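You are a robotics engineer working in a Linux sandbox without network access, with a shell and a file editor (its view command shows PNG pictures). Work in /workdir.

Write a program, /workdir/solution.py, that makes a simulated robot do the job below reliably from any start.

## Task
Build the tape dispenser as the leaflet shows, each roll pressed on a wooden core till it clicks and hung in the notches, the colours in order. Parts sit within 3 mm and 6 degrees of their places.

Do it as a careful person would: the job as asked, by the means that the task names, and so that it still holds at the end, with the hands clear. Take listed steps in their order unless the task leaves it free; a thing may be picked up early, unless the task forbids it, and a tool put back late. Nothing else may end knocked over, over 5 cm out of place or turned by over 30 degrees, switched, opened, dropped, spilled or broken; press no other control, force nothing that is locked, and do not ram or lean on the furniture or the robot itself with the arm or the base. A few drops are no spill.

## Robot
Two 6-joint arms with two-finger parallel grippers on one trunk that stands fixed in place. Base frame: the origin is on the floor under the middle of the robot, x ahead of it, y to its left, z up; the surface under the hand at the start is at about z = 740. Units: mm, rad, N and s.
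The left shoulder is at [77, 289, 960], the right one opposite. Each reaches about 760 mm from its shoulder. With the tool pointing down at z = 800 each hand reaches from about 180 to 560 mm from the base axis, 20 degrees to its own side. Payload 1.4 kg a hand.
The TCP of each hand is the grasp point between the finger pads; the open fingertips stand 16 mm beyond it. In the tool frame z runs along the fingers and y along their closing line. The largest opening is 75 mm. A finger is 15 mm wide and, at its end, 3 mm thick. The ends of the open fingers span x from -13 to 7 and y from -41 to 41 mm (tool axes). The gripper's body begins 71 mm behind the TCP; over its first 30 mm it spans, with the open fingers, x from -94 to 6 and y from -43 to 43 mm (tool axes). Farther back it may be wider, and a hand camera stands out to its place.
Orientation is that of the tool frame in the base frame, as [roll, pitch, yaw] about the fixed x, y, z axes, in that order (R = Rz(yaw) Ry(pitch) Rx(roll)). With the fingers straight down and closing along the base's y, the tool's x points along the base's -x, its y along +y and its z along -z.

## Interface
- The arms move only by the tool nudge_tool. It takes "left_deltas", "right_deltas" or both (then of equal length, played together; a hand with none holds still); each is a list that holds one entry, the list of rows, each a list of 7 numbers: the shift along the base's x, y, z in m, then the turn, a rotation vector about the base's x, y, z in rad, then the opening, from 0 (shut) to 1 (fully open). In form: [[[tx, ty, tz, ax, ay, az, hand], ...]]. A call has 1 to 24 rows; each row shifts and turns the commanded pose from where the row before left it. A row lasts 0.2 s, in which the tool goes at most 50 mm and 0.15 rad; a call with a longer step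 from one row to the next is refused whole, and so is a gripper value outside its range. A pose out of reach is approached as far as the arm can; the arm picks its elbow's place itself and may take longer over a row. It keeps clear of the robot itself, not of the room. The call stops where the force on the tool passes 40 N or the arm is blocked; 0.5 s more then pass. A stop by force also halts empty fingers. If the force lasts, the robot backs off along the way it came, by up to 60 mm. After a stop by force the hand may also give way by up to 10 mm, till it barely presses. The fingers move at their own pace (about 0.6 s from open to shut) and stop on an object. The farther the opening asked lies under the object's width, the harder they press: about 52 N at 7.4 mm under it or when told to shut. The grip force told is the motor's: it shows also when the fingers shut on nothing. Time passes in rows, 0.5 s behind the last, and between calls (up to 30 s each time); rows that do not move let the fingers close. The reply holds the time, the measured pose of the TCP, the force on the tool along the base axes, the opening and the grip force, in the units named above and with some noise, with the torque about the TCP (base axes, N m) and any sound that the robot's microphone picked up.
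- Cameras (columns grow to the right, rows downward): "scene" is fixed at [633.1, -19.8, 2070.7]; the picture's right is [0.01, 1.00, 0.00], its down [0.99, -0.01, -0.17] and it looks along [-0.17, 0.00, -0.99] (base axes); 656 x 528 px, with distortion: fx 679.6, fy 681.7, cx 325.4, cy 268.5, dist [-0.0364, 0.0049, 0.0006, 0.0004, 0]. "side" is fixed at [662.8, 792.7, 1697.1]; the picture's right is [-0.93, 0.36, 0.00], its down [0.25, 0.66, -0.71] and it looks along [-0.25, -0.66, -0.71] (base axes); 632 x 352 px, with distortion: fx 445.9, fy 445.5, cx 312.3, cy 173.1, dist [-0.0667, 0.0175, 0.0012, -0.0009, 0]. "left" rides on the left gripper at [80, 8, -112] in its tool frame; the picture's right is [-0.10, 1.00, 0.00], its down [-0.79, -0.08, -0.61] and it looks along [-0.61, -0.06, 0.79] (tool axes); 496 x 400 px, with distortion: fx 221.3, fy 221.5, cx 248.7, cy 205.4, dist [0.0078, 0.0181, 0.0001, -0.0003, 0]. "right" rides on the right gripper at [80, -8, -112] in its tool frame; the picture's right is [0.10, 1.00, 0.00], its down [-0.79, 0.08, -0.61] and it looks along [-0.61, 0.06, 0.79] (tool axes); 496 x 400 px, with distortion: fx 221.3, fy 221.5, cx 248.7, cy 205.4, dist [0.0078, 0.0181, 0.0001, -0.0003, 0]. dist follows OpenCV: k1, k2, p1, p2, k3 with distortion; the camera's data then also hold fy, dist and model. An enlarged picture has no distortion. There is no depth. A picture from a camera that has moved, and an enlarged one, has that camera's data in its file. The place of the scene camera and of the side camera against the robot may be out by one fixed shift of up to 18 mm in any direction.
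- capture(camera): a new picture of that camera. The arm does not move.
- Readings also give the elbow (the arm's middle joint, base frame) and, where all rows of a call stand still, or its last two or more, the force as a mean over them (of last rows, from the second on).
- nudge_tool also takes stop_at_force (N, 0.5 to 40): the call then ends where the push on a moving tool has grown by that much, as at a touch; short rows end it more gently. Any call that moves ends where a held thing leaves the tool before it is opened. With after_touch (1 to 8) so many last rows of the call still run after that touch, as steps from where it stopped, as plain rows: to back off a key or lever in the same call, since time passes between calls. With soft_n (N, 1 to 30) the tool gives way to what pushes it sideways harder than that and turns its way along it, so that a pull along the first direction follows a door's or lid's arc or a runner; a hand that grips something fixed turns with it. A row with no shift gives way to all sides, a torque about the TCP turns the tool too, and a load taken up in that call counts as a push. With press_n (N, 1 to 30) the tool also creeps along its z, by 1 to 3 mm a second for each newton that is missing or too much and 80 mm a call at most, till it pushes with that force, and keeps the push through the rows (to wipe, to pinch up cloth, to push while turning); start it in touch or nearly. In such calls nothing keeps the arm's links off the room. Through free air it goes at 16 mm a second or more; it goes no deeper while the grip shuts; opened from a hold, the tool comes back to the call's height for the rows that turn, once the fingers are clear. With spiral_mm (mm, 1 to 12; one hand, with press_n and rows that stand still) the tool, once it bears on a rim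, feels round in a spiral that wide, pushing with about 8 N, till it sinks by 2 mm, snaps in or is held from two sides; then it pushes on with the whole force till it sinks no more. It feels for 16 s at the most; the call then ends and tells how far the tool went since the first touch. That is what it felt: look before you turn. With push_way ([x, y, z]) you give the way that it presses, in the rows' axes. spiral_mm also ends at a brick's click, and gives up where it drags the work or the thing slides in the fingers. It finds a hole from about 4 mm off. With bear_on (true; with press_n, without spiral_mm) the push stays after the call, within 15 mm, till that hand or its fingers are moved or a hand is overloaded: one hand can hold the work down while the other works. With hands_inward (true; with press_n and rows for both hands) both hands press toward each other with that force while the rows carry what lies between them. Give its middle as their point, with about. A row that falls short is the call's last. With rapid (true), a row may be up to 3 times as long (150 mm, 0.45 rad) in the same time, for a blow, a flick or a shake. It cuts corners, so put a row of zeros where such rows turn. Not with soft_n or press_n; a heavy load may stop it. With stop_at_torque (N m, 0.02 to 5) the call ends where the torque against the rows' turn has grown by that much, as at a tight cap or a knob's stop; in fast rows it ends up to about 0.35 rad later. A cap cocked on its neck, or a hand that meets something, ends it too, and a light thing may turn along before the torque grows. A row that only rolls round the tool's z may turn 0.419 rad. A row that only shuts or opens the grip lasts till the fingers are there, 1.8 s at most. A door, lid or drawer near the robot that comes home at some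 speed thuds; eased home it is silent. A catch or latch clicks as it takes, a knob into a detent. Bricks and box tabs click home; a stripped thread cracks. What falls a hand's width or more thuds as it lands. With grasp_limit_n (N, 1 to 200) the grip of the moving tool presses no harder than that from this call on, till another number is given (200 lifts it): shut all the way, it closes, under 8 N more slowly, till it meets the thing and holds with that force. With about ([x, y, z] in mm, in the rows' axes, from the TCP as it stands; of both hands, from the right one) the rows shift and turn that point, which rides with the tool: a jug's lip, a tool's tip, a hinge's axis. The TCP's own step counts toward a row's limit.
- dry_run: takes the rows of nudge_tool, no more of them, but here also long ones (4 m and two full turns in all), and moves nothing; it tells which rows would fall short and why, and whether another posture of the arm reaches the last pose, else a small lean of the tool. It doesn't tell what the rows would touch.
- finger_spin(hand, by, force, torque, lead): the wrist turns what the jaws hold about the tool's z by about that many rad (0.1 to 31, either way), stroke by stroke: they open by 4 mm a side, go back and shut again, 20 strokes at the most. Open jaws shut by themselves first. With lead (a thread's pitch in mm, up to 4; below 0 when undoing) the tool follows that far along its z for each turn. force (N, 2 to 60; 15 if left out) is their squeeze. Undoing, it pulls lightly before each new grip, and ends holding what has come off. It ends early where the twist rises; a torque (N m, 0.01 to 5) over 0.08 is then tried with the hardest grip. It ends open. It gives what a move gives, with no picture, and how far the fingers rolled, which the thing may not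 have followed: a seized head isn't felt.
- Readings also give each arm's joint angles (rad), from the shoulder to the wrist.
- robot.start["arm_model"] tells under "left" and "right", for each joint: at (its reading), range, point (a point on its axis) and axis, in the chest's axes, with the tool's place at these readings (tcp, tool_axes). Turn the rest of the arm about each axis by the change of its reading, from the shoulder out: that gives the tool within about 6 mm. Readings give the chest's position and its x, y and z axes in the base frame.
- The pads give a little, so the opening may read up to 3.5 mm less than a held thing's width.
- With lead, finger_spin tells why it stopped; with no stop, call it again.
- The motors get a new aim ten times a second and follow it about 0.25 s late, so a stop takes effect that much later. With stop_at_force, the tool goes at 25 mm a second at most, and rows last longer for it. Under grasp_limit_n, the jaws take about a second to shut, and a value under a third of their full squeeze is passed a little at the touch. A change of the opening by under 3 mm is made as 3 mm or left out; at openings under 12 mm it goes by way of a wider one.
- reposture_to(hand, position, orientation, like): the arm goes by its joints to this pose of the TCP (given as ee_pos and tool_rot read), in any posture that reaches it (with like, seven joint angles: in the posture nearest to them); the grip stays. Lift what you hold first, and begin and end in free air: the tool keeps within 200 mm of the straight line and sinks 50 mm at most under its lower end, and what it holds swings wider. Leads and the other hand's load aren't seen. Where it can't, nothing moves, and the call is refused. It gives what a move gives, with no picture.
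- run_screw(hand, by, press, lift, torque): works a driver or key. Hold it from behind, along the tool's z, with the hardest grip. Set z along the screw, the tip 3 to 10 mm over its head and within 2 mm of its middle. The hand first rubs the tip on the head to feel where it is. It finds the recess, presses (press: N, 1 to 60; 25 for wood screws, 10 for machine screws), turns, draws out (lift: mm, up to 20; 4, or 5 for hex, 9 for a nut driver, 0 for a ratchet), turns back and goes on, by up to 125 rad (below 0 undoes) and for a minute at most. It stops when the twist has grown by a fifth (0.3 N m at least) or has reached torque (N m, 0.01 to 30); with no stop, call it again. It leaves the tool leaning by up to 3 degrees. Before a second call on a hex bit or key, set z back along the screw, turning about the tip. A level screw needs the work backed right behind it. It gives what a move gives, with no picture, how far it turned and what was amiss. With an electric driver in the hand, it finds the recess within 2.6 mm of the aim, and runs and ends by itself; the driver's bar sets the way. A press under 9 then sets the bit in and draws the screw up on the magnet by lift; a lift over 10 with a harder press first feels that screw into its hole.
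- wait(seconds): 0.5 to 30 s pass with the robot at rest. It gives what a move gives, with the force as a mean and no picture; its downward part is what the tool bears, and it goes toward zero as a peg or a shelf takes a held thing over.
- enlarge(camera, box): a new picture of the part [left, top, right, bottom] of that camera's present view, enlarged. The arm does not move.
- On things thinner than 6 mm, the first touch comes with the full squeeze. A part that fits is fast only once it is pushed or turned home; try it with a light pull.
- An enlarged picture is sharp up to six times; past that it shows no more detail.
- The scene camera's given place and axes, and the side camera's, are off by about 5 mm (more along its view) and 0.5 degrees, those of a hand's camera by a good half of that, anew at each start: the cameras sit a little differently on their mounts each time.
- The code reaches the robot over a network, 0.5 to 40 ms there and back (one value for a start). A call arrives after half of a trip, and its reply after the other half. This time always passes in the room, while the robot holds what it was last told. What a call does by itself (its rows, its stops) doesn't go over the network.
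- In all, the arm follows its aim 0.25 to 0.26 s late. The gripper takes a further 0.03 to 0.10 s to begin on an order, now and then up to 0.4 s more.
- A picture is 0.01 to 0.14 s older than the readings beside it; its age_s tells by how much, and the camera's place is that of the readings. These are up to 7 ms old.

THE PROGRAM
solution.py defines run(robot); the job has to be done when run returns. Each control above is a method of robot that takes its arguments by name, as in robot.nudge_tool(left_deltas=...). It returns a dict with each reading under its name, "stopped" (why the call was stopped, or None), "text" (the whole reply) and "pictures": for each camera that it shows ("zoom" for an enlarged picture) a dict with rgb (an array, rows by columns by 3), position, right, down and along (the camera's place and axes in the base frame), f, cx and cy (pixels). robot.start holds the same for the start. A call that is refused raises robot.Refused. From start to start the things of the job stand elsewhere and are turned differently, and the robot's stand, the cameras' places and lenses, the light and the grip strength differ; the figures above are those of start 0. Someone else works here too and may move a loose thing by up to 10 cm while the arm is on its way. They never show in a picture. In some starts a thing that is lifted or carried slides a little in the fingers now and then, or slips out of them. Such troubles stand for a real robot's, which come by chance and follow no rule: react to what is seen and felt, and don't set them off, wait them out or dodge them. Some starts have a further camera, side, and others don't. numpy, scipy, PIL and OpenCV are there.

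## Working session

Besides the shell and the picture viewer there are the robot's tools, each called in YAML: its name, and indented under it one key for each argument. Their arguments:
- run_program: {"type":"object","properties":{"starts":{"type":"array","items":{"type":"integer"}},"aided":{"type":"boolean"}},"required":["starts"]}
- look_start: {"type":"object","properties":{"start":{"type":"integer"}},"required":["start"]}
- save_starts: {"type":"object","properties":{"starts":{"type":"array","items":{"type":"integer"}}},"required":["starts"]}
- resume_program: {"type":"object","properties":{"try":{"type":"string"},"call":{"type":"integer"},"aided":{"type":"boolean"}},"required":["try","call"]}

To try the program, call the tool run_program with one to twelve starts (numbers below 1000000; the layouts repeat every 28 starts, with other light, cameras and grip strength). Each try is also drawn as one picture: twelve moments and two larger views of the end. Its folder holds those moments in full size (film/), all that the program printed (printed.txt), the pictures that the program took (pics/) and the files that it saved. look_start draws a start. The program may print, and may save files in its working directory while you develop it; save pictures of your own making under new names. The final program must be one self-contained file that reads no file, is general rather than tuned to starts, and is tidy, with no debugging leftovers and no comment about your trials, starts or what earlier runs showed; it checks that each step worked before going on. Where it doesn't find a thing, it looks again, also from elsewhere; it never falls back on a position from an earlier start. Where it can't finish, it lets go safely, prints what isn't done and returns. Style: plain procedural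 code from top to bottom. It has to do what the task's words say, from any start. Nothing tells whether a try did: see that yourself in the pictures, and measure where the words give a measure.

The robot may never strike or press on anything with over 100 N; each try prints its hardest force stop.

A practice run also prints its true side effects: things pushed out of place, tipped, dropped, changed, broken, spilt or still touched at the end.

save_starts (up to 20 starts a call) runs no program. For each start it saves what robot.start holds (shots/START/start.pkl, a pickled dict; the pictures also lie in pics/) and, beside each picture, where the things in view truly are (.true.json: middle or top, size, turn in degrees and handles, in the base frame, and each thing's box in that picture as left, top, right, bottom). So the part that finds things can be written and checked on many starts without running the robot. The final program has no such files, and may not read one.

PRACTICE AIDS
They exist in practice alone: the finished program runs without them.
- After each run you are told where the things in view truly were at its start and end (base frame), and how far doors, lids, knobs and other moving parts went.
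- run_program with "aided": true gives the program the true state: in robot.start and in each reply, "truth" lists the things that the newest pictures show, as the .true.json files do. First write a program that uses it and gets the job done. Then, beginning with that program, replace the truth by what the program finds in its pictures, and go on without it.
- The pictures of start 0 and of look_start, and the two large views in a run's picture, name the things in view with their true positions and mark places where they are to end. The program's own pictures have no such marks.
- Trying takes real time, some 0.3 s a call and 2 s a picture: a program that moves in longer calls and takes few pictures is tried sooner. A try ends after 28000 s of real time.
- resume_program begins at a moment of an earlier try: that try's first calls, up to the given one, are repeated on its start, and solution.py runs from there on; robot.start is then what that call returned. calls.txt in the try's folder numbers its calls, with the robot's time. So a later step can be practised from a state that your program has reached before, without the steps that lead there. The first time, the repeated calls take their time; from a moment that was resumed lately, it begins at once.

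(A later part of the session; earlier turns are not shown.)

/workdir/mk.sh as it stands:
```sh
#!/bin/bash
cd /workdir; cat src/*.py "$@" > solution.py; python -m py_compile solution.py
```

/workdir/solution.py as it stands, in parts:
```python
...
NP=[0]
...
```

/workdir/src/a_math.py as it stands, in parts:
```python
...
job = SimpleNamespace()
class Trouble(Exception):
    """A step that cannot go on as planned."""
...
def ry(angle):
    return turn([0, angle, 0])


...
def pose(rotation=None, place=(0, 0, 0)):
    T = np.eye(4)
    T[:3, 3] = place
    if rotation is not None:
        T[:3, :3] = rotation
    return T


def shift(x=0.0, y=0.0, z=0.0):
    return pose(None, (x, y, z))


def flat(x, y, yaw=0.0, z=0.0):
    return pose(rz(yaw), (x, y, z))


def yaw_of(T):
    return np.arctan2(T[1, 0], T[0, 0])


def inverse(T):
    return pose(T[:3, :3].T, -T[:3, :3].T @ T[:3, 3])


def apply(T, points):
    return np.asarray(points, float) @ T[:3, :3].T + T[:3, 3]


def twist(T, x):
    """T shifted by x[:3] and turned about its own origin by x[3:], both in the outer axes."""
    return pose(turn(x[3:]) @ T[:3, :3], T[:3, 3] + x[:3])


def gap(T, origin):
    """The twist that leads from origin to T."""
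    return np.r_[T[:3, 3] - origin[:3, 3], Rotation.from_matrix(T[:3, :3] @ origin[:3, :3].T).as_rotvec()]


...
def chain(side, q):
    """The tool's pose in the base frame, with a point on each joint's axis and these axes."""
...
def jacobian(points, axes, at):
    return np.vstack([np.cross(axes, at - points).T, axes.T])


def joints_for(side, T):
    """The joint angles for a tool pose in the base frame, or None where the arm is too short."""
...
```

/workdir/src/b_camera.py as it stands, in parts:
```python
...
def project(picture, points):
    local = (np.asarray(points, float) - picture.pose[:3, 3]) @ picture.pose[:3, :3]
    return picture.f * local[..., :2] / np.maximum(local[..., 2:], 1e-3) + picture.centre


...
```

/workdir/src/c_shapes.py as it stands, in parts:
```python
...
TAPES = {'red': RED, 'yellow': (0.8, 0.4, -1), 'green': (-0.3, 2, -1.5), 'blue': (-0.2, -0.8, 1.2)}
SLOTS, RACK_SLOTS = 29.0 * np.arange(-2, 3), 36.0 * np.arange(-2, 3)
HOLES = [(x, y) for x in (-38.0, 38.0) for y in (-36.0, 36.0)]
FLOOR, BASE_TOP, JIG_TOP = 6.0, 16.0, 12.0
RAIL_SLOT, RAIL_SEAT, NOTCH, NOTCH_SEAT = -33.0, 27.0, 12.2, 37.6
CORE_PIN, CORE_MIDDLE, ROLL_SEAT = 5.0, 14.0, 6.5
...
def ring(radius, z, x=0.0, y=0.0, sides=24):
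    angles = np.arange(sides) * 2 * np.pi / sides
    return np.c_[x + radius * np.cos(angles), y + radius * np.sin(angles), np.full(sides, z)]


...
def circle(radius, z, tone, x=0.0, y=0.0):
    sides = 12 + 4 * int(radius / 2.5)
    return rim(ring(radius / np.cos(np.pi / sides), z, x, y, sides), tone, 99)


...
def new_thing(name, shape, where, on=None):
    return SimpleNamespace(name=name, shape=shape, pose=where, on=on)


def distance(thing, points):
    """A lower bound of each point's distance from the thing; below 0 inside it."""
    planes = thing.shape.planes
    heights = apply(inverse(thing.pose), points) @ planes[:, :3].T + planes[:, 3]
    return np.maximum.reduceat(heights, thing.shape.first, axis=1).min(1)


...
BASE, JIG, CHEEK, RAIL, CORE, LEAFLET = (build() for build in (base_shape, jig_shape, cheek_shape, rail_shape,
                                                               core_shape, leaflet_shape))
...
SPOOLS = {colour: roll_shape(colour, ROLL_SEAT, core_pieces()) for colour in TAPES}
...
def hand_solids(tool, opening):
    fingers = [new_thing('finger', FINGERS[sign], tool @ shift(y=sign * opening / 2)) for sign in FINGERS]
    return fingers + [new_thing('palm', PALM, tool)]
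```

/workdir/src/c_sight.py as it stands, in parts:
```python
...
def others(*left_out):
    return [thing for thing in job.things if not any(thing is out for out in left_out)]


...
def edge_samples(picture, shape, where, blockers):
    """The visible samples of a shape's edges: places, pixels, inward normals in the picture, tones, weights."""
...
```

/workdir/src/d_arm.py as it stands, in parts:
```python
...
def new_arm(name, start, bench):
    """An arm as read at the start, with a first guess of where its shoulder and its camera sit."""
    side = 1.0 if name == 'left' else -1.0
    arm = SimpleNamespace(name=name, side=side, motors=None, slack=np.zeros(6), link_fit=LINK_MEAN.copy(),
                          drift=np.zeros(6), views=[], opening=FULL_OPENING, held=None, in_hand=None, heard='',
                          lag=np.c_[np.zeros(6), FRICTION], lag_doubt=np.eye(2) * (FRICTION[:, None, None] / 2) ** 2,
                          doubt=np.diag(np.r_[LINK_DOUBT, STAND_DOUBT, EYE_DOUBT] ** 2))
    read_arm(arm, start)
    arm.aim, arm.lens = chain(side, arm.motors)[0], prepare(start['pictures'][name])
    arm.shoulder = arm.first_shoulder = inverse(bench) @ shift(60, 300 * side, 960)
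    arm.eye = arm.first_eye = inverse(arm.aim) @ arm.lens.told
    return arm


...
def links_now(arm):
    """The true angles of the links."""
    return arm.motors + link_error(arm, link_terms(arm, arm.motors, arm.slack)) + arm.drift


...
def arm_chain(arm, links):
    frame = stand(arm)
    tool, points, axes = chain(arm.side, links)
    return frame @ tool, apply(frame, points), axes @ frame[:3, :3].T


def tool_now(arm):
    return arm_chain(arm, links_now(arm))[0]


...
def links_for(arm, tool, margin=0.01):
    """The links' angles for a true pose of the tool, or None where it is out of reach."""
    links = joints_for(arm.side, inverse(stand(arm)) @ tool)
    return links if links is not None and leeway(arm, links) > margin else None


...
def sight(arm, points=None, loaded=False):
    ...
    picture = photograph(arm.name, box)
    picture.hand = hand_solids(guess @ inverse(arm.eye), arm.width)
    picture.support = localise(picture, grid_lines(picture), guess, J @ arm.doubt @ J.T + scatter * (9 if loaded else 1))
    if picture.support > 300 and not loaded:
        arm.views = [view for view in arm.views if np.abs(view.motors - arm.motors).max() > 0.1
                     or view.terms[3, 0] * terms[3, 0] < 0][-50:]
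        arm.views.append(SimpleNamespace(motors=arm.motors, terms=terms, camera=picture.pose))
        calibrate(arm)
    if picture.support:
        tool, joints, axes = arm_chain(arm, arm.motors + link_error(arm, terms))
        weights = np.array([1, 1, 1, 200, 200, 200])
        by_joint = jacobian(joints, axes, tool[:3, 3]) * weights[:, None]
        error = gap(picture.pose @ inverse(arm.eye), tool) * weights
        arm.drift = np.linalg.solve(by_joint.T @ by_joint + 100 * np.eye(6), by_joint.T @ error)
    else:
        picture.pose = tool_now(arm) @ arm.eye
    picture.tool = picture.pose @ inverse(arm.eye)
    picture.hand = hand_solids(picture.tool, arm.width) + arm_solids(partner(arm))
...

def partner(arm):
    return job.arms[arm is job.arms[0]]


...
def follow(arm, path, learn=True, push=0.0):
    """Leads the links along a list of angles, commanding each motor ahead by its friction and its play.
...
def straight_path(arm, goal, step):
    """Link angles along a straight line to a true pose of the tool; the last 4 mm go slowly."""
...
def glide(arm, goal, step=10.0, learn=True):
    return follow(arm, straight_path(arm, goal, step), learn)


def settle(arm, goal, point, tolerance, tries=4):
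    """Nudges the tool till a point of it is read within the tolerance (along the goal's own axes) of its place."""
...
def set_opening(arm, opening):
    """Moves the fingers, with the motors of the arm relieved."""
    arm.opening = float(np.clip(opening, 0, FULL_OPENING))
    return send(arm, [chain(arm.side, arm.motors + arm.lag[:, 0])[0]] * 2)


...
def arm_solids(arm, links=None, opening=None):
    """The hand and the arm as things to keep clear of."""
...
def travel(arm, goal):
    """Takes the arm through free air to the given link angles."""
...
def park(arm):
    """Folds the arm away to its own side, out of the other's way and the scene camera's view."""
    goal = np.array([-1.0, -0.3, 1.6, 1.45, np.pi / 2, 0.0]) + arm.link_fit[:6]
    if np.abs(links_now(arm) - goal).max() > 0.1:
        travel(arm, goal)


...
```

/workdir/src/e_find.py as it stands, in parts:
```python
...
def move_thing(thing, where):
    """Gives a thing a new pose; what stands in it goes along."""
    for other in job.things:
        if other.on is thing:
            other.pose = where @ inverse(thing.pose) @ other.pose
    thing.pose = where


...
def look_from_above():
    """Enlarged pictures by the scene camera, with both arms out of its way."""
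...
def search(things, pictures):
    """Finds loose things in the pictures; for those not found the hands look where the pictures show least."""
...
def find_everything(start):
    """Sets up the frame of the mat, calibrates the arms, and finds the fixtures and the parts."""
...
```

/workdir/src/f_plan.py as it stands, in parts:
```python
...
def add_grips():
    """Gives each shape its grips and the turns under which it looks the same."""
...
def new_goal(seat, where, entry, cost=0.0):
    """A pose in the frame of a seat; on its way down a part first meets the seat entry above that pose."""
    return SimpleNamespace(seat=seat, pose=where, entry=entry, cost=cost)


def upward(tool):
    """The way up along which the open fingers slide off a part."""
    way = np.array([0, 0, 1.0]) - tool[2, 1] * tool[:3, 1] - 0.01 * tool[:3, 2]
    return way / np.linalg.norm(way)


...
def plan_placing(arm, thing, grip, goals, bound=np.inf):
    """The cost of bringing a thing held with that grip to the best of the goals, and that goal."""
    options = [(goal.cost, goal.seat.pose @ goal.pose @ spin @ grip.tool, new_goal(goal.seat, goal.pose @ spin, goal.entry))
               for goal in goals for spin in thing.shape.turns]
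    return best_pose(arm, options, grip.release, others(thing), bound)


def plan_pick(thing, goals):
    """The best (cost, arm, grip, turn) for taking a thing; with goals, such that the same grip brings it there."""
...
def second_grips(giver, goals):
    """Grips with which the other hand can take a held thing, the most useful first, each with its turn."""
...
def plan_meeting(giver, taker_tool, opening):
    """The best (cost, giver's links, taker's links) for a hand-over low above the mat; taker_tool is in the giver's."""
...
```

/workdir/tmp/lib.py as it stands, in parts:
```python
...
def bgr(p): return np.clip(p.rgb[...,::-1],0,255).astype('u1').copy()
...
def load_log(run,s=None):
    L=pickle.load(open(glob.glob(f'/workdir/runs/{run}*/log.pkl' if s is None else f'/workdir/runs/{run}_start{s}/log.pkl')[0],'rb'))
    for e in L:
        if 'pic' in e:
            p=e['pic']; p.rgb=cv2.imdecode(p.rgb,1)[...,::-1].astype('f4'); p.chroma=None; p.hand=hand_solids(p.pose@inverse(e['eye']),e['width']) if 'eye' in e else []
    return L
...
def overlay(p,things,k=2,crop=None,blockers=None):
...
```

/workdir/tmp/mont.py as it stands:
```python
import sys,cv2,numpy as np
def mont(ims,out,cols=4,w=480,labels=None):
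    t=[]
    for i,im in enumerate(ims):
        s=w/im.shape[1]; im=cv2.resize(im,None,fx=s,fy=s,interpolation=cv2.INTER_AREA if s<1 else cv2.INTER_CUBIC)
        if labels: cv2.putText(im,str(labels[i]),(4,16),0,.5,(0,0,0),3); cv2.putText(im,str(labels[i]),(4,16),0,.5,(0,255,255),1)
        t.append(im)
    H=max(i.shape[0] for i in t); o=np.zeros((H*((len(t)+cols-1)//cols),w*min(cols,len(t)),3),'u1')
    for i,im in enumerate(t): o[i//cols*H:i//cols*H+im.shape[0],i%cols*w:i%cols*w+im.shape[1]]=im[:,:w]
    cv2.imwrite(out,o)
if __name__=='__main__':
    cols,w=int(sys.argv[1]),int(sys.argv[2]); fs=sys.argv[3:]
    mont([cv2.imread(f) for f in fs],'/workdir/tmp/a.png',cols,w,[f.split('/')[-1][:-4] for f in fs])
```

```bash
cd /workdir && python - <<'E'
p='/workdir/src/d_arm.py'; s=open(p).read()
old=s[s.index("    if picture.support:\n        tool, joints, axes"):s.index("def partner(arm):")]
new='''    if not picture.support:
        picture.pose = tool_now(arm) @ arm.eye
    take_bearing(arm, picture)
    return picture


def take_bearing(arm, picture):
    """Puts the arm, and what it holds, where its camera is in a picture just taken."""
    picture.tool, arm.drift = picture.pose @ inverse(arm.eye), np.zeros(6)
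    tool, joints, axes = arm_chain(arm, links_now(arm))
    weights = np.array([1, 1, 1, 200, 200, 200])
    by_joint = jacobian(joints, axes, tool[:3, 3]) * weights[:, None]
    arm.drift = np.linalg.solve(by_joint.T @ by_joint + 100 * np.eye(6), by_joint.T @ (gap(picture.tool, tool) * weights))
    picture.hand = hand_solids(picture.tool, arm.width) + arm_solids(partner(arm))
    if arm.held:
        arm.held.pose = picture.tool @ arm.in_hand


'''
s=s.replace(old,new)
s=s.replace("held=None, in_hand=None, heard='',","held=None, grip=None, in_hand=None, heard='',")
open(p,'w').write(s)
E
cat > src/g_hands.py <<'E'
# ---------------------------------------------------------------- taking, handing over and setting down

# How far, and by what angles, a pose may be off: the camera's without the grid, a held part's in the tool's axes.
UNGUIDED = np.array([1.5, 1.5, 1.5, 0.006, 0.006, 0.006])
IN_FINGERS = np.array([2.5, 0.7, 2.5, 0.012, 0.05, 0.012])


def look_at(arm, *things, loaded=False):
    return sight(arm, np.concatenate([apply(thing.pose, thing.shape.corners) for thing in things]), loaded)


def play_of(thing):
    """How far a resting thing may be from where it was last seen, along and about its own level axes."""
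    if thing is job.jig:
        return ON_TABLE * 0.7
    if thing.on is not None and thing.shape in (CHEEK, RAIL):
        return np.array([1.2, 1.0, 0.2, 0.003, 0.01, 0.012])
    if abs(thing.pose[2, :3]).max() < 0.99:
        return np.array([2.5, 2.5, 0.8, 0.05, 0.05, 0.001])
    return ON_TABLE * (2.5, 2.5, 2, 2, 2, 2.5 if len(thing.shape.turns) == 1 else 0.01)


def track(arm, thing, picture):
    """Fits a resting thing to a picture of the arm's camera; without the grid it also serves as the landmark."""
    frame = flat(*apply(thing.pose, thing.shape.middle)[:2], yaw_of(thing.pose), thing.pose[2, 3])
    shake = UNGUIDED * (not picture.support)
    for scale in (1, 5):
        play = play_of(thing) * (scale, scale, 1, 1, 1, scale)
        found = fit(thing, [picture], np.hypot(play, shake), frame)
        if found.score > 0.45:
            where = frame @ twist(np.eye(4), found.x * play ** 2 / (play ** 2 + shake ** 2)) @ inverse(frame) @ thing.pose
            picture.pose = where @ inverse(found.pose) @ picture.pose
            take_bearing(arm, picture)
            return move_thing(thing, where)
    thing.lost = True
    raise Trouble(f'the {thing.name} is not where it was')


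def pinched(arm):
    """The held thing's pose in the tool's frame, squared up between the fingers."""
    off = arm.in_hand @ arm.grip.tool
    return pose(ry(np.arctan2(off[0, 2], off[2, 2])), off[:3, 3] * (1, 0, 1)) @ inverse(arm.grip.tool)


def check_grip(arm):
    if abs(arm.width - arm.grip.width + 1) > 1.2 + 0.06 * arm.grip.width:
        thing, arm.held, arm.held.lost = arm.held, None, True
        raise Trouble(f'the {thing.name} is not in the {arm.name} hand')


def check_hold(arm, picture):
    """Makes sure that the thing is still in the hand, and measures how it sits there."""
    check_grip(arm)
    arm.held.pose = picture.tool @ pinched(arm)
    found = fit(arm.held, [picture], IN_FINGERS, picture.tool)
    if found.score < 0.45:
        wider = fit(arm.held, [picture], IN_FINGERS * (4, 1, 4, 1, 5, 1), picture.tool)
        found = wider if wider.score > found.score + 0.08 else found
    arm.held.pose, arm.in_hand = found.pose, inverse(picture.tool) @ found.pose


def close_on(arm, thing, grip):
    before = tool_now(arm)
    set_opening(arm, 0)
    arm.held, arm.grip, arm.in_hand, thing.on = thing, grip, inverse(before) @ thing.pose, None
    arm.in_hand = pinched(arm)
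    check_grip(arm)


def draw_back(arm, way):
    """Moves the tool along a straight line, as far of it as the arm reaches."""
    for share in (1, 0.7, 0.4):
        goal = shift(*share * np.asarray(way)) @ tool_now(arm)
        if links_for(arm, goal, -0.02) is not None:
            return glide(arm, goal, 8, learn=False)


def pick(arm, thing, grip, spin):
    """Takes up a resting thing."""
    def above(height):
        tool = thing.pose @ grip.tool
        return shift(*height * upward(tool)) @ tool

    thing.pose = thing.pose @ spin
    park(partner(arm))
    set_opening(arm, grip.opening)
    travel(arm, links_for(arm, above(HOVER)))
    planned = thing.pose
    track(arm, thing, look_at(arm, thing))
    if np.linalg.norm(gap(thing.pose, planned)[:3]) > 6:
        raise Trouble(f'the {thing.name} has moved')
    glide(arm, above(32))
    track(arm, thing, look_at(arm, thing))
    settle(arm, above(26), (0, 0, FINGERTIP), (2.5, 1.2, 9))
    glide(arm, above(0), 6)
    try:
        off = gap(inverse(above(0)) @ tool_now(arm), np.eye(4))
        if np.linalg.norm(off[:3]) > 4:
            raise Trouble(f'the fingers do not get round the {thing.name}')
        settle(arm, above(0), (0, 0, FINGERTIP), (1.2, 0.8, 1.2), 2)
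        close_on(arm, thing, grip)
    except Trouble:
        set_opening(arm, grip.opening)
        draw_back(arm, HOVER * upward(tool_now(arm)))
        raise
    draw_back(arm, (0, 0, HOVER))
    check_hold(arm, look_at(arm, thing))


def hand_over(giver, goals):
    """Passes the held thing to the other hand, in a grip that suits the goals."""
    thing, taker = giver.held, partner(giver)
    for grip, spin in second_grips(giver, goals)[:12]:
        cost, giver_links, taker_links = plan_meeting(giver, giver.in_hand @ spin @ grip.tool, grip.opening)
        if np.isfinite(cost):
            break
    else:
        raise Trouble(f'the {thing.name} cannot be handed over')
    giver.in_hand = giver.in_hand @ spin
    giver.grip = SimpleNamespace(**{**vars(giver.grip), 'tool': inverse(spin) @ giver.grip.tool})
    park(taker)
    travel(giver, giver_links)
    check_hold(giver, sight(giver))
    set_opening(taker, grip.opening)
    travel(taker, taker_links)
    for back in (28, 14, 0):
        picture = look_at(taker, thing)
        found = fit(thing, [picture], (3, 3, 3, 0.02, 0.02, 0.02), thing.pose @ shift(*thing.shape.middle))
        if found.score < 0.4:
            draw_back(taker, -HOVER * tool_now(taker)[:3, 2])
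            raise Trouble(f'the {taker.name} hand does not see the {thing.name}')
        thing.pose = found.pose
        glide(taker, thing.pose @ grip.tool @ shift(z=-back), 6)
    settle(taker, thing.pose @ grip.tool, (0, 0, FINGERTIP), (1.2, 0.8, 1.2), 2)
    try:
        close_on(taker, thing, grip)
    except Trouble:
        thing.lost = False
        set_opening(taker, grip.opening)
        draw_back(taker, -HOVER * tool_now(taker)[:3, 2])
        raise
    giver.held = None
    set_opening(giver, giver.grip.opening)
    draw_back(giver, -HOVER * tool_now(giver)[:3, 2])
    park(giver)
    check_hold(taker, look_at(taker, thing))


def holder_of(thing):
    return next((arm for arm in job.arms if arm.held is thing), None)


def fetch(thing, goals):
    """Gets the thing into a hand that can bring it to one of the goals. Returns that arm and that goal."""
    for _ in range(5):
        arm = holder_of(thing)
        if arm:
            actual = SimpleNamespace(tool=inverse(pinched(arm)), release=arm.grip.release)
            goal = plan_placing(arm, thing, actual, goals)[1]
            if goal:
                return arm, goal
            hand_over(arm, goals)
        else:
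            plan = plan_pick(thing, goals)
            plan = plan if plan[1] else plan_pick(thing, [])
            if not plan[1]:
                raise Trouble(f'no hand can take the {thing.name}')
            pick(plan[1], thing, *plan[2:])
    raise Trouble(f'no grip on the {thing.name} will do')


def tool_for(arm, goal, height):
    return shift(z=height) @ goal.seat.pose @ goal.pose @ inverse(arm.in_hand)


def offset(arm, goal):
    """How far the held thing's middle is from the goal, and how it is turned, in the seat's axes."""
    middle = shift(*arm.held.shape.middle)
    return gap(inverse(goal.seat.pose) @ tool_now(arm) @ arm.in_hand @ middle, goal.pose @ middle)


def line_up(arm, goal, tolerance):
    """Brings the held thing just over its seat, within the tolerance along x and y and about z."""
    links = links_for(arm, tool_for(arm, goal, max(HOVER, goal.entry + 20)), -0.02)
    park(partner(arm))
    travel(arm, links if links is not None else links_for(arm, tool_for(arm, goal, goal.entry + 20), -0.1))
    for height in (12, 6, 2.5, 0, 6, 2.5, 0, 6, 2.5, 0):
        check_grip(arm)
        if height != 2.5:
            picture = look_at(arm, arm.held, goal.seat)
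            check_hold(arm, picture)
            track(arm, goal.seat, picture)
        if height:
            glide(arm, tool_for(arm, goal, goal.entry + height))
        elif np.abs(offset(arm, goal)[[0, 1, 5]] / tolerance).max() < 1:
            return


def bear_down(arm, goal, force, height=0.0):
    """Leads the held thing down to a height over its goal and presses on it. Returns how high it then is."""
    path = straight_path(arm, tool_for(arm, goal, height), 2.5)
    tool, joints, axes = arm_chain(arm, path[-1])
    torque = jacobian(joints, axes, apply(tool @ arm.in_hand, arm.held.shape.middle))[2] * -force / 1000
    follow(arm, path + path[-1:] * 6, False, np.outer(np.r_[np.zeros(len(path)), 0.25, 0.5, 0.75, 1, 1, 1], torque))
    return offset(arm, goal)[2]


def seat_in(arm, goal, tolerance, force=3.0):
    """Sets the held thing into its seat; where it catches, it is lifted and tried a little to the side."""
    for aside in ((0, 0), (0, 0), (1, 0), (-1, 0), (0, 1), (0, -1)):
        trial = new_goal(goal.seat, shift(*np.multiply(aside, tolerance[:2]) * 2) @ goal.pose, goal.entry)
        line_up(arm, trial, tolerance)
        if bear_down(arm, trial, force) < max(2.0, goal.entry / 3):
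            return
        draw_back(arm, (0, 0, goal.entry + 15 - offset(arm, goal)[2]))
    raise Trouble(f'the {arm.held.name} does not go into the {goal.seat.name}')


def let_go(arm, seat, where):
    """Releases the held thing, which comes to rest at that pose in the seat's frame, and lifts the hand."""
    thing, arm.held = arm.held, None
    set_opening(arm, arm.grip.release)
    thing.pose, thing.on = seat.pose @ where, seat
    draw_back(arm, HOVER * upward(tool_now(arm)))
E
cat > src/h_job.py <<'E'
# ---------------------------------------------------------------- the job

def confirm(arm, thing, seat):
    """Looks whether a part that was let go sits where it should."""
    picture = look_at(arm, thing, seat)
    track(arm, seat, picture)
    wanted = thing.pose
    track(arm, thing, picture)
    middle = shift(*thing.shape.middle)
    x = gap(thing.pose @ middle, wanted @ middle)
    if np.linalg.norm(x[:3]) > 2.8 or np.linalg.norm(x[3:]) > 0.09:
        raise Trouble(f'the {thing.name} does not sit in the {seat.name}')


def fit_cheek(cheek, slot):
    arm, goal = fetch(cheek, [new_goal(job.base, shift(slot, 0, FLOOR), BASE_TOP - FLOOR)])
    seat_in(arm, goal, (0.6, 0.9, 0.012))
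    let_go(arm, job.base, goal.pose)
    confirm(arm, cheek, job.base)


def fit_rail():
    arm, goal = fetch(job.rail, [new_goal(job.base, shift(0, RAIL_SLOT, FLOOR + RAIL_SEAT), 42 - RAIL_SEAT)])
    seat_in(arm, goal, (0.6, 0.7, 0.01))
    let_go(arm, job.base, goal.pose)
    confirm(arm, job.rail, job.base)


def hole_of(core):
    """The jig's hole in which a core stands, or None."""
    place = apply(inverse(job.jig.pose), core.pose[:3, 3])
    return next((hole for hole in HOLES if np.linalg.norm(place - (*hole, JIG_TOP - CORE_PIN)) < 3), None)


def roll_goal(hole):
    return new_goal(job.jig, shift(*hole, JIG_TOP - CORE_PIN + ROLL_SEAT), 16.5)


def stand_core(roll):
    """Sees to it that a core stands in the jig, in a hole to which the roll can be brought. Returns that core."""
    standing = [core for core in job.cores if hole_of(core)]
    if standing:
        return min(standing, key=lambda core: plan_pick(roll, [roll_goal(hole_of(core))])[0])
    goals = [new_goal(job.jig, shift(*hole, JIG_TOP - CORE_PIN), CORE_PIN, min(plan_pick(roll, [roll_goal(hole)])[0], 5))
             for hole in HOLES if min(distance(core, apply(job.jig.pose, ring(22, 22, *hole))).min() for core in job.cores) > 4]
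    core = min(job.cores, key=lambda core: plan_pick(core, goals)[0] if not holder_of(core) else 0)
    arm, goal = fetch(core, goals)
    seat_in(arm, goal, (0.6, 0.6, 1))
    let_go(arm, job.jig, goal.pose)
    confirm(arm, core, job.jig)
    return core


def press_roll(roll, colour):
    core = stand_core(roll)
    arm, goal = fetch(roll, [roll_goal(hole_of(core))])
    goal = new_goal(core, inverse(core.pose) @ goal.seat.pose @ goal.pose, goal.entry)
    line_up(arm, goal, (0.6, 0.6, 1))
    for force in (5, 15, 25, 30):
        bear_down(arm, goal, force)
        if 'click' in arm.heard:
            break
    set_opening(arm, 0)
    job.things, job.cores = others(core), [other for other in job.cores if other is not core]
    roll.shape, arm.in_hand = SPOOLS[colour], arm.in_hand @ shift(z=-ROLL_SEAT)
    arm.grip = SimpleNamespace(**{**vars(arm.grip), 'tool': shift(z=ROLL_SEAT) @ arm.grip.tool})
    draw_back(arm, (0, 0, HOVER))
    check_hold(arm, look_at(arm, roll))


def hang_roll(roll, x):
    def hung(height, side, aside=0.0):
        return shift(x, NOTCH, FLOOR + height) @ pose(ry(side * np.pi / 2)) @ shift(z=aside - CORE_MIDDLE)

    arm, goal = fetch(roll, [new_goal(job.base, hung(height, side, 0.65), 76 - height, 0.1 * (height - 46))
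                             for height in (46, 48, 50, 52) for side in (1, -1)])
    seat_in(arm, goal, (0.6, 1.2, 0.02), 0)
    let_go(arm, job.base, hung(NOTCH_SEAT, np.sign(goal.pose[0, 2])))
    confirm(arm, roll, job.base)


def persist(step, *arguments):
    """Does a step; after a mishap, what is lost is looked for and the step is begun again."""
    for attempt in range(4):
        try:
            lost = [thing for thing in job.things if thing.lost]
            if lost:
                search(lost, look_from_above())
                for thing in lost:
                    thing.lost = False
            return step(*arguments)
        except Trouble as trouble:
            print('mishap:', trouble)
    raise Trouble('gave up')


def build():
    for cheek, slot in list(zip(job.cheeks, SLOTS))[::-1]:
        persist(fit_cheek, cheek, slot)
    persist(fit_rail)
    for roll, colour, x in zip(job.rolls, TAPES, SLOTS + 14.5):
        persist(press_roll, roll, colour)
        persist(hang_roll, roll, x)
    for arm in job.arms:
        park(arm)


def run(robot):
    job.robot = robot
    add_grips()
    try:
        find_everything(robot.start)
        build()
    except Trouble as trouble:
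        print('not done:', trouble)
E
sed -i 's/pose=where, on=on)/pose=where, on=on, lost=False)/' src/c_shapes.py
cat > dev/hook.py <<'E'


# ---- development hooks (never in the final program)
import pickle, time, traceback, copy, functools
np.set_printoptions(precision=2,suppress=True,linewidth=200)
LOG=[]; NP=[0]; NC=[0]; RT=[0.0]; T0=time.time()
_out=open('debug.txt','w'); _print=print
def note(*a): _print(*a,file=_out,flush=True)
def print(*a): note('PRINT',*a); _print('[%d]'%NC[0],*a)
def _small(p): 
    q=copy.copy(p); q.rgb=cv2.imencode('.jpg',np.clip(p.rgb[...,::-1],0,255).astype('u1'),[1,95,cv2.IMWRITE_JPEG_SAMPLING_FACTOR,cv2.IMWRITE_JPEG_SAMPLING_FACTOR_444])[1]
    for k in list(vars(q)):
        if k not in('rgb','f','centre','size','told','pose','support','n'): delattr(q,k)
    return q
def _shape_name(s):
    for k,v in globals().items():
        if v is s: return k
    for k in('ROLLS','SPOOLS'):
        for c,v in globals()[k].items():
            if v is s: return '%s[%r]'%(k,c)
def _x(x): return '[%.1f %.1f %.1f | %.1f %.1f %.1f]'%(*x[:3],*np.degrees(x[3:]))
class _Robot:
    def __init__(s,r): s.r=r; s.start=r.start; s.Refused=r.Refused
    def __getattr__(s,k):
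        def f(**a):
            NC[0]+=1; r=getattr(s.r,k)(**a); RT[0]=r.get('time_s',RT[0]); s.last=r; return r
        return f
_photograph=photograph
def photograph(camera,box=None):
    p=_photograph(camera,box); NP[0]+=1; p.n=NC[0]
    if camera not in('left','right'): LOG.append(dict(kind='scene',pic=_small(p),cam=camera))
    return p
_sight=sight
def sight(arm,*a,**k):
    before=tool_now(arm); p=_sight(arm,*a,**k); d=gap(tool_now(arm),before)
    note('    sight %d %s n=%d jump'%(p.n,arm.name,p.support),_x(d),'tcp',tool_now(arm)[:3,3].round(1),'w %.1f'%arm.width)
    LOG.append(dict(kind='sight',pic=_small(p),cam=arm.name,eye=arm.eye.copy(),width=arm.width,held=arm.held and arm.held.name,in_hand=arm.in_hand,
       things=[(t.name,_shape_name(t.shape),t.pose.copy()) for t in job.things],fits=[]))
    p.entry=LOG[-1]
    return p
_fit=fit
def fit(thing,pictures,doubt,frame=None,blockers=None):
    f=_fit(thing,pictures,doubt,frame,blockers)
    if len(pictures)==1 and hasattr(pictures[0],'entry'):
        note('      fit %s %.2f/%d'%(thing.name,f.score,f.seen),_x(f.x),'+-',_x(f.doubt))
        pictures[0].entry['fits'].append(dict(name=thing.name,shape=_shape_name(thing.shape),first=thing.pose.copy(),pose=f.pose,camera=pictures[0].pose.copy(),doubt=doubt,frame=frame,score=f.score))
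    return f
_send=send
def send(arm,aims):
    c=NC[0]; st=_send(arm,aims); r=job.robot.last; aim=joints_for(arm.side,aims[-1])
    txt=[l for l in arm.heard.split('\n') if any(w in l.lower() for w in('sound','click','thud','heard','short','stop','left the','reach'))]
    F=np.array(r[arm.name+'_contact_force'])
    if aim is not None:
        lag=(aim-arm.motors)*1e3
        if VERBOSE or txt or st or np.abs(lag).max()>35: note('      send %d %s lag'%(NC[0],arm.name[0]),lag.round().astype(int),'F',F.round().astype(int),'w %.1f'%arm.width,st or '',' | '.join(txt))
    LOG.append(dict(kind='send',n=NC[0],arm=arm.name,aim=aim,motors=arm.motors.copy(),F=F,M=r[arm.name+'_wrist_torque'],stopped=st,text=arm.heard if txt or st else '',lag=arm.lag.copy()))
    return st
VERBOSE=False
def _traced(name,depth,after=None):
    g=globals()[name]
    def f(*a,**k):
        note('  '*depth+'%s %s  (call %d, t %.0f, real %.0f)'%(name,' '.join(str(getattr(x,'name',x)) for x in a if hasattr(x,'name') or isinstance(x,(str,float,int))),NC[0],RT[0],time.time()-T0))
        r=g(*a,**k)
        if after: note('  '*depth+' ->',after(r,*a))
        return r
    globals()[name]=f
for _n in('find_everything','fit_cheek','fit_rail','press_roll','hang_roll','stand_core','search','move_base'):
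    if _n in globals(): _traced(_n,0)
_traced('pick',1,lambda r,arm,th,grip,spin:'tilt %d w %.1f in-hand %s'%(np.degrees(np.arccos(-tool_now(arm)[2,2])),arm.width,_x(gap(arm.in_hand@grip.tool,np.eye(4)))))
_traced('hand_over',1,lambda r,g,goals:'w %.1f in-hand %s'%(partner(g).width,_x(gap(partner(g).in_hand@partner(g).grip.tool,np.eye(4)))))
_traced('line_up',1,lambda r,arm,goal,tol:_x(offset(arm,goal)))
_traced('bear_down',1,lambda r,arm,goal,*a:_x(offset(arm,goal))+' F %s'%np.round(job.robot.last[arm.name+'_contact_force']))
_traced('let_go',1); _traced('confirm',1)
def dump(): pickle.dump(LOG,open('log.pkl','wb'))
_run=run
def run(robot):
    try: _run(_Robot(robot))
    except Exception: print(traceback.format_exc()[-700:]); note(traceback.format_exc())
    note('END call %d t %.0f real %.0f cpu %.0f'%(NC[0],RT[0],time.time()-T0,time.process_time())); dump()
E
./mk.sh dev/hook.py
```

```text
(no output)
```

run_program:
  starts: [21,27]

```text
start 21: the program ran to its end; ended at 583 s after 146 calls; force stops 0; side effects: none; picture: runs/016_start21/film.png
truly, at the start (base frame, mm): dispenser base middle [506.0, 61.0, 748.0], turned -92.0 degrees; notched cheek middle [515.0, 317.0, 772.0], turned -90.0 degrees; notched cheek middle [515.0, 281.0, 772.0], turned -90.0 degrees; notched cheek middle [515.0, 245.0, 772.0], turned -90.0 degrees; notched cheek middle [515.0, 209.0, 772.0], turned -90.0 degrees; notched cheek middle [515.0, 173.0, 772.0], turned -90.0 degrees; combed rail middle [405.0, 230.0, 757.0], turned -90.0 degrees; wooden core middle [385.0, -103.0, 754.0], turned -17.0 degrees; wooden core middle [444.0, -112.0, 756.0], turned -138.0 degrees; wooden core middle [612.0, -285.0, 754.0], turned -66.0 degrees;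 wooden core middle [479.0, -178.0, 761.0], turned -90.0 degrees; red tape roll middle [540.0, -273.0, 747.0], turned 65.0 degrees; yellow tape roll middle [387.0, 95.0, 747.0], turned -107.0 degrees; green tape roll middle [352.0, -245.0, 747.0], turned -99.0 degrees; blue tape roll middle [352.0, 18.0, 747.0], turned 102.0 degrees; front cover middle [397.0, -454.0, 755.0], turned -89.0 degrees
truly, at the end (base frame, mm): dispenser base middle [506.0, 61.0, 748.0], turned -92.0 degrees; notched cheek middle [515.0, 317.0, 772.0], turned -90.0 degrees; notched cheek middle [515.0, 281.0, 772.0], turned -90.0 degrees; notched cheek middle [515.0, 245.0, 772.0], turned -90.0 degrees; notched cheek middle [515.0, 209.0, 772.0], turned -90.0 degrees; notched cheek middle [515.0, 173.0, 772.0], turned -90.0 degrees; combed rail middle [405.0, 230.0, 757.0], turned -90.0 degrees; wooden core middle [385.0, -103.0, 754.0], turned -17.0 degrees; wooden core middle [444.0, -112.0, 756.0], turned -138.0 degrees; wooden core middle [612.0, -285.0, 754.0], turned -66.0 degrees; wooden core middle [479.0, -178.0, 761.0], turned -90.0 degrees; red tape roll middle [540.0, -273.0, 747.0], turned 65.0 degrees; yellow tape roll middle [387.0, 95.0, 747.0], turned -107.0 degrees; green tape roll middle [352.0, -245.0, 747.0], turned -99.0 degrees; blue tape roll middle [352.0, 18.0, 747.0], turned 102.0 degrees; leaflet middle [683.0, 53.0, 873.0], turned -88.0 degrees
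[146] not done: not found: core

start 27: the program ran to its end; ended at 41 s after 18 calls; force stops 0; side effects: none; picture: runs/016_start27/film.png
truly, at the start (base frame, mm): dispenser base middle [363.0, 171.0, 748.0], turned -84.0 degrees; notched cheek middle [365.0, 467.0, 772.0], turned -90.0 degrees; notched cheek middle [365.0, 431.0, 772.0], turned -90.0 degrees; notched cheek middle [365.0, 395.0, 772.0], turned -90.0 degrees; notched cheek middle [365.0, 359.0, 772.0], turned -90.0 degrees; notched cheek middle [365.0, 323.0, 772.0], turned -90.0 degrees; combed rail middle [255.0, 380.0, 757.0], turned -90.0 degrees; wooden core middle [419.0, -122.0, 754.0], turned 54.0 degrees; wooden core middle [323.0, -108.0, 754.0], turned -2.0 degrees; wooden core middle [186.0, 56.0, 754.0], turned -42.0 degrees; wooden core middle [329.0, -28.0, 761.0], turned -90.0 degrees; red tape roll middle [541.0, -101.0, 747.0], turned -37.0 degrees; yellow tape roll middle [244.0, 252.0, 747.0], turned 117.0 degrees; green tape roll middle [261.0, -12.0, 747.0], turned 68.0 degrees; blue tape roll middle [226.0, 154.0, 747.0], turned -27.0 degrees; pink paper block middle [400.0, -222.0, 755.0], turned -91.0 degrees
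truly, at the end (base frame, mm): dispenser base middle [363.0, 171.0, 748.0], turned -84.0 degrees; notched cheek middle [365.0, 467.0, 772.0], turned -90.0 degrees; notched cheek middle [365.0, 431.0, 772.0], turned -90.0 degrees; notched cheek middle [365.0, 395.0, 772.0], turned -90.0 degrees; notched cheek middle [365.0, 359.0, 772.0], turned -90.0 degrees; notched cheek middle [365.0, 323.0, 772.0], turned -90.0 degrees; combed rail middle [255.0, 380.0, 757.0], turned -90.0 degrees; wooden core middle [419.0, -122.0, 754.0], turned 54.0 degrees; wooden core middle [323.0, -108.0, 754.0], turned -2.0 degrees; wooden core middle [186.0, 56.0, 754.0], turned -42.0 degrees; wooden core middle [329.0, -28.0, 761.0], turned -90.0 degrees; red tape roll middle [541.0, -101.0, 747.0], turned -37.0 degrees; yellow tape roll middle [244.0, 252.0, 747.0], turned 117.0 degrees; green tape roll middle [261.0, -12.0, 747.0], turned 68.0 degrees; blue tape roll middle [226.0, 154.0, 747.0], turned -27.0 degrees; pink paper block middle [400.0, -222.0, 755.0], turned -91.0 degrees
[18] not done: the left arm is held up on its way
```

```bash
cd /workdir; cat runs/016_start27/debug.txt; cut -c1-170 runs/016_start21/debug.txt | head -70; tail -2 runs/016_start21/debug.txt
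```

```text
find_everything   (call 0, t 0, real 0)
    sight 12 left n=1370 jump [-10.4 2.8 4.8 | 3.1 3.0 0.1] tcp [116.8  27.8 152.4] w 75.1
    sight 15 left n=1436 jump [6.2 0.3 -3.8 | 0.3 -0.1 0.0] tcp [514.6  99.6 139.9] w 75.1
      send 16 l lag [ -19 -146  183 -133  -97  666] F [ 3 -6  0] w 75.1  left hand out of reach, approached as far as the arm can: row 16 (row 16: the arm would meet the robot's body; short by 6.0 mm and 0.105 rad)
      send 17 l lag [ -21 -149  188 -142  -97  668] F [ 1 -3  0] w 75.1  
      send 18 l lag [ -19 -147  187 -137  -96  668] F [ 1 -2  0] w 75.1  
PRINT not done: the left arm is held up on its way
END call 18 t 41 real 27 cpu 8
find_everything   (call 0, t 0, real 0)
    sight 12 left n=1277 jump [-5.2 2.1 7.8 | -0.3 -2.4 -3.7] tcp [118.3  23.6 154.2] w 75.0
    sight 15 left n=1305 jump [-0.6 12.3 -3.9 | -0.6 1.3 -0.1] tcp [366.6 137.4 143. ] w 75.0
    sight 18 left n=556 jump [0.2 -1.1 -2.5 | -0.3 0.0 -0.1] tcp [ 39.9  -0.  138.3] w 75.0
    sight 21 left n=1621 jump [-1.2 -1.6 -1.1 | -0.3 0.3 -0.1] tcp [435.4  72.8 151. ] w 75.0
    sight 24 left n=965 jump [1.0 0.1 -0.8 | -0.1 -0.1 -0.1] tcp [146.7  79.2 143.5] w 75.0
    sight 26 left n=669 jump [0.0 0.6 0.0 | 0.2 -0.0 0.0] tcp [ 23.3  89.3 152. ] w 75.0
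    sight 28 left n=1149 jump [0.9 -0.9 -0.3 | -0.2 -0.1 -0.1] tcp [119.6  63.  136.2] w 75.0
    sight 30 left n=933 jump [-1.1 0.1 -0.7 | -0.1 0.2 0.0] tcp [394.1  75.9 125.4] w 75.0
    sight 35 right n=1059 jump [-49.9 7.4 3.1 | 1.2 0.3 0.4] tcp [458.8  -9.6 124.7] w 75.0
    sight 37 right n=1647 jump [1.2 6.8 1.3 | 0.4 0.1 -0.1] tcp [218.5  10.2 136.8] w 75.0
    sight 40 right n=1004 jump [-3.1 0.1 -0.0 | 0.3 0.2 -0.0] tcp [518.1 115.7 156.4] w 75.0
    sight 43 right n=1261 jump [-0.9 -1.5 0.0 | 0.1 -0.0 -0.0] tcp [470.   54.  141.4] w 75.0
    sight 46 right n=963 jump [0.5 0.3 -0.4 | 0.0 -0.1 -0.0] tcp [212.9  23.1 127.9] w 75.0
    sight 48 right n=1520 jump [0.1 0.0 -0.2 | 0.0 -0.0 0.0] tcp [466.2 110.9 157.3] w 75.0
    sight 50 right n=977 jump [-0.5 0.1 0.1 | 0.0 0.1 0.0] tcp [494.8  15.4 131.5] w 75.0
    sight 52 right n=1467 jump [0.2 0.2 0.0 | 0.0 -0.1 0.0] tcp [252.3   3.4 156.2] w 75.0
search   (call 52, t 116, real 66)
    sight 55 right n=278 jump [0.3 -0.1 -0.0 | -0.0 -0.0 -0.0] tcp [608.3 252.7 104. ] w 75.0
    sight 58 right n=179 jump [-0.1 -0.5 -0.4 | -0.1 0.0 0.0] tcp [623.  240.2 127.7] w 75.0
    sight 64 left n=0 jump [0.0 0.0 0.0 | 0.0 0.0 0.0] tcp [ 53.9 220.8 115.2] w 75.0
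    sight 70 right n=302 jump [0.3 -0.2 -0.3 | -0.0 -0.0 -0.0] tcp [590.8 243.6 106.3] w 75.0
    sight 76 left n=0 jump [-0.0 0.0 0.0 | -0.0 0.0 -0.0] tcp [-11.  251.5 113.3] w 75.0
    sight 82 right n=620 jump [-0.4 0.5 -0.0 | 0.1 0.1 -0.0] tcp [602.2  78.9 128.2] w 75.0
    sight 85 right n=0 jump [0.0 0.0 0.0 | 0.0 0.0 0.0] tcp [618.  238.9 131.9] w 75.0
    sight 91 left n=0 jump [0.0 0.0 0.0 | 0.0 0.0 0.0] tcp [-55.7 259.1 111.5] w 75.0
    sight 97 right n=505 jump [-0.1 -0.0 -0.0 | -0.0 0.0 -0.0] tcp [573.1   9.6  95.2] w 75.0
    sight 100 right n=669 jump [0.4 -0.0 -0.2 | -0.0 -0.1 -0.0] tcp [598.5 218.5 144.6] w 75.0
    sight 104 left n=0 jump [-0.0 -0.0 0.0 | -0.0 0.0 0.0] tcp [-48.5 198.1 158.9] w 75.0
    sight 108 right n=760 jump [0.0 0.2 0.1 | 0.0 -0.0 -0.0] tcp [600.4 104.   97.2] w 75.0
    sight 111 right n=1115 jump [-0.2 0.0 0.2 | 0.0 0.0 -0.0] tcp [567.9 103.7 103.2] w 75.0
    sight 115 left n=0 jump [-0.0 -0.0 -0.0 | -0.0 -0.0 0.0] tcp [ 40.5  96.7 144.3] w 75.0
    sight 120 right n=376 jump [0.1 0.4 0.4 | 0.1 0.0 -0.0] tcp [522.  231.2 110. ] w 75.0
    sight 126 left n=0 jump [-0.0 0.0 0.0 | 0.0 0.0 -0.0] tcp [ 37.3 226.  135.8] w 75.0
    sight 131 right n=520 jump [-0.2 -0.3 -0.1 | -0.1 0.0 0.0] tcp [687.   27.  123.3] w 75.0
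    sight 135 left n=999 jump [1.2 -0.5 -0.3 | -0.1 -0.2 -0.1] tcp [ 33.6  12.4 109.5] w 75.0
      send 139 r lag [  3  31 -38  14   3  -2] F [-6 -1  0] w 75.0  
    sight 140 right n=334 jump [-0.5 -0.3 -0.1 | -0.1 0.0 0.0] tcp [600.4 200.1  96.3] w 75.0
    sight 146 left n=0 jump [0.0 0.0 -0.0 | -0.0 -0.0 0.0] tcp [  0.6 290.1 141.8] w 75.0
PRINT not done: not found: core
END call 146 t 583 real 533 cpu 284
PRINT not done: not found: core
END call 146 t 583 real 533 cpu 284
```

```bash
cd /workdir && cat >> tmp/lib.py <<'E'

def things_of(e): return [new_thing(n,eval(s),p) for n,s,p in e['things'] if s]
def entry(L,n): return [e for e in L if e['kind']=='sight' and e['pic'].n==n][0]
def show(run,s,ns,cols=3,w=520,out='tmp/a.png',crop=None,k=2):
    L=load_log(run,s); ims=[]; lab=[]
    for n in ns:
        e=entry(L,n); p=e['pic']; TH=things_of(e)
        im=cv2.resize(bgr(p),None,fx=k,fy=k,interpolation=cv2.INTER_CUBIC); last=None
        for f in e['fits']:
            sh=eval(f['shape']); p.pose=f['camera']; p.hand=hand_solids(p.pose@inverse(e['eye']),e['width'])
            S=edge_samples(p,sh,f['pose'],[b for b in TH if not(b.shape is sh and np.abs(b.pose-f['first']).max()<8)])
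            for q in S.pixels: cv2.circle(im,tuple(np.rint((q+.5)*k-.5).astype(int)),1,(255,0,255) if f['name']==e['held'] else (255,255,0),-1)
            if crop and crop in f['name']: last=(project(p,apply(f['pose'],sh.corners))+.5)*k
        if not e['fits']: im=overlay(p,TH,k)
        if last is not None:
            c=(last.min(0)+last.max(0))/2; r=np.ptp(last,axis=0).max()/2*1.4
            im=cv2.warpAffine(im,np.array([[1,0,r-c[0]],[0,1,r-c[1]]]).round(),(int(2*r),int(2*r)))
        ims.append(im); lab.append(n)
    mont(ims,out,cols,w,lab)
E
cat > tmp/show.py <<'E'
exec(open('/workdir/tmp/lib.py').read())
a=sys.argv[1:]; o=dict(x.split('=') for x in a if '=' in x); a=[x for x in a if '=' not in x]
show(a[0],a[1],[int(x) for x in a[2:]],int(o.get('cols',3)),int(o.get('w',520)),crop=o.get('crop'),k=int(o.get('k',2)))
E
python tmp/show.py 016 21 35 37 40 w=420; python - <<'E'
exec(open('/workdir/tmp/lib.py').read())
L=load_log('016',27)
for e in L:
    if e['kind']=='send' and e['n']>=14:
        print(e['n'],e['aim'],e['motors']); T,P,_=chain(1,e['motors']); print(T[:3,3],P.round(),apply(T,(94,0,-131)),apply(T,(-94,0,-85)))
print([e['text'] for e in L if e['kind']=='send' and e['text']])
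E
```

```text
14 [ 1.14  0.8   1.27  1.42  1.85 -1.22] [ 1.14  0.79  1.28  1.42  1.84 -1.21]
[287.71   5.4  878.02] [[  60.  300.  960.]
 [  68.  282.  960.]
 [ 146.  112. 1147.]
 [ 248. -110. 1084.]
 [ 238.  -88. 1014.]
 [ 238.  -88. 1014.]] [ 340.74    9.88 1030.22] [211.27 -85.41 922.43]
16 [1.07 0.34 1.87 0.98 1.54 0.93] [1.09 0.49 1.69 1.11 1.64 0.27]
[199.79  32.34 871.37] [[  60.  300.  960.]
 [  69.  282.  960.]
 [ 127.  173. 1193.]
 [ 236.  -36. 1103.]
 [ 231.  -26. 1030.]
 [ 231.  -26. 1030.]] [ 137.13   79.45 1012.27] [264.44 -49.2  943.71]
17 [1.06 0.33 1.88 0.97 1.53 0.94] [1.08 0.48 1.69 1.11 1.63 0.28]
[199.84  33.35 872.92] [[  60.  300.  960.]
 [  69.  282.  960.]
 [ 127.  175. 1194.]
 [ 238.  -33. 1105.]
 [ 233.  -23. 1032.]
 [ 233.  -23. 1032.]] [ 137.28   80.38 1013.89] [266.32 -46.58 945.4 ]
18 [1.05 0.32 1.89 0.96 1.52 0.95] [1.07 0.47 1.7  1.1  1.62 0.28]
[200.6   32.5  874.11] [[  60.  300.  960.]
 [  70.  282.  960.]
 [ 126.  178. 1196.]
 [ 239.  -29. 1107.]
 [ 235.  -21. 1034.]
 [ 235.  -21. 1034.]] [ 137.23   80.99 1014.22] [268.29 -45.09 947.99]
["time_s: 34.8\nleft_ee_pos: [199.8, 32.3, 871.4]\nleft_tool_rot: [3.039, -0.124, 2.325]\nleft_contact_force: [2.9, -5.5, 0.1]\nleft_wrist_torque: [0.07, 0.01, -0.06]\nleft_grip_width: 75.1\nleft_finger_force: 0.1\nleft_joint angles: [1.087, 0.487, 0.0, 1.691, 1.112, 1.637, 0.269]\nleft_elbow: [126.8, 173.1, 1192.8]\nleft hand out of reach, approached as far as the arm can: row 16 (row 16: the arm would meet the robot's body; short by 6.0 mm and 0.105 rad)\nright_ee_pos: [175.3, -478.3, 1098.0]\nright_tool_rot: [3.133, 0.4, 2.138]\nright_contact_force: [1.2, -1.5, 0.7]\nright_wrist_torque: [-0.04, -0.03, -0.04]\nright_grip_width: 75.1\nright_finger_force: 0.0\nright_joint angles: [-1.004, -0.307, 0.0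, 1.599, 1.449, 1.562, 0.0]\nright_elbow: [27.8, -250.0, 1211.9]\nleft joints allow a turn about the tool's z of: [0.0, -1.745]\nchest position: [0.1, -0.2, 960.1]\nchest axes: [[1.0, 0.0, 0.0], [0.0, 1.0, 0.0], [0.0, 0.0, 1.0]]"]
```

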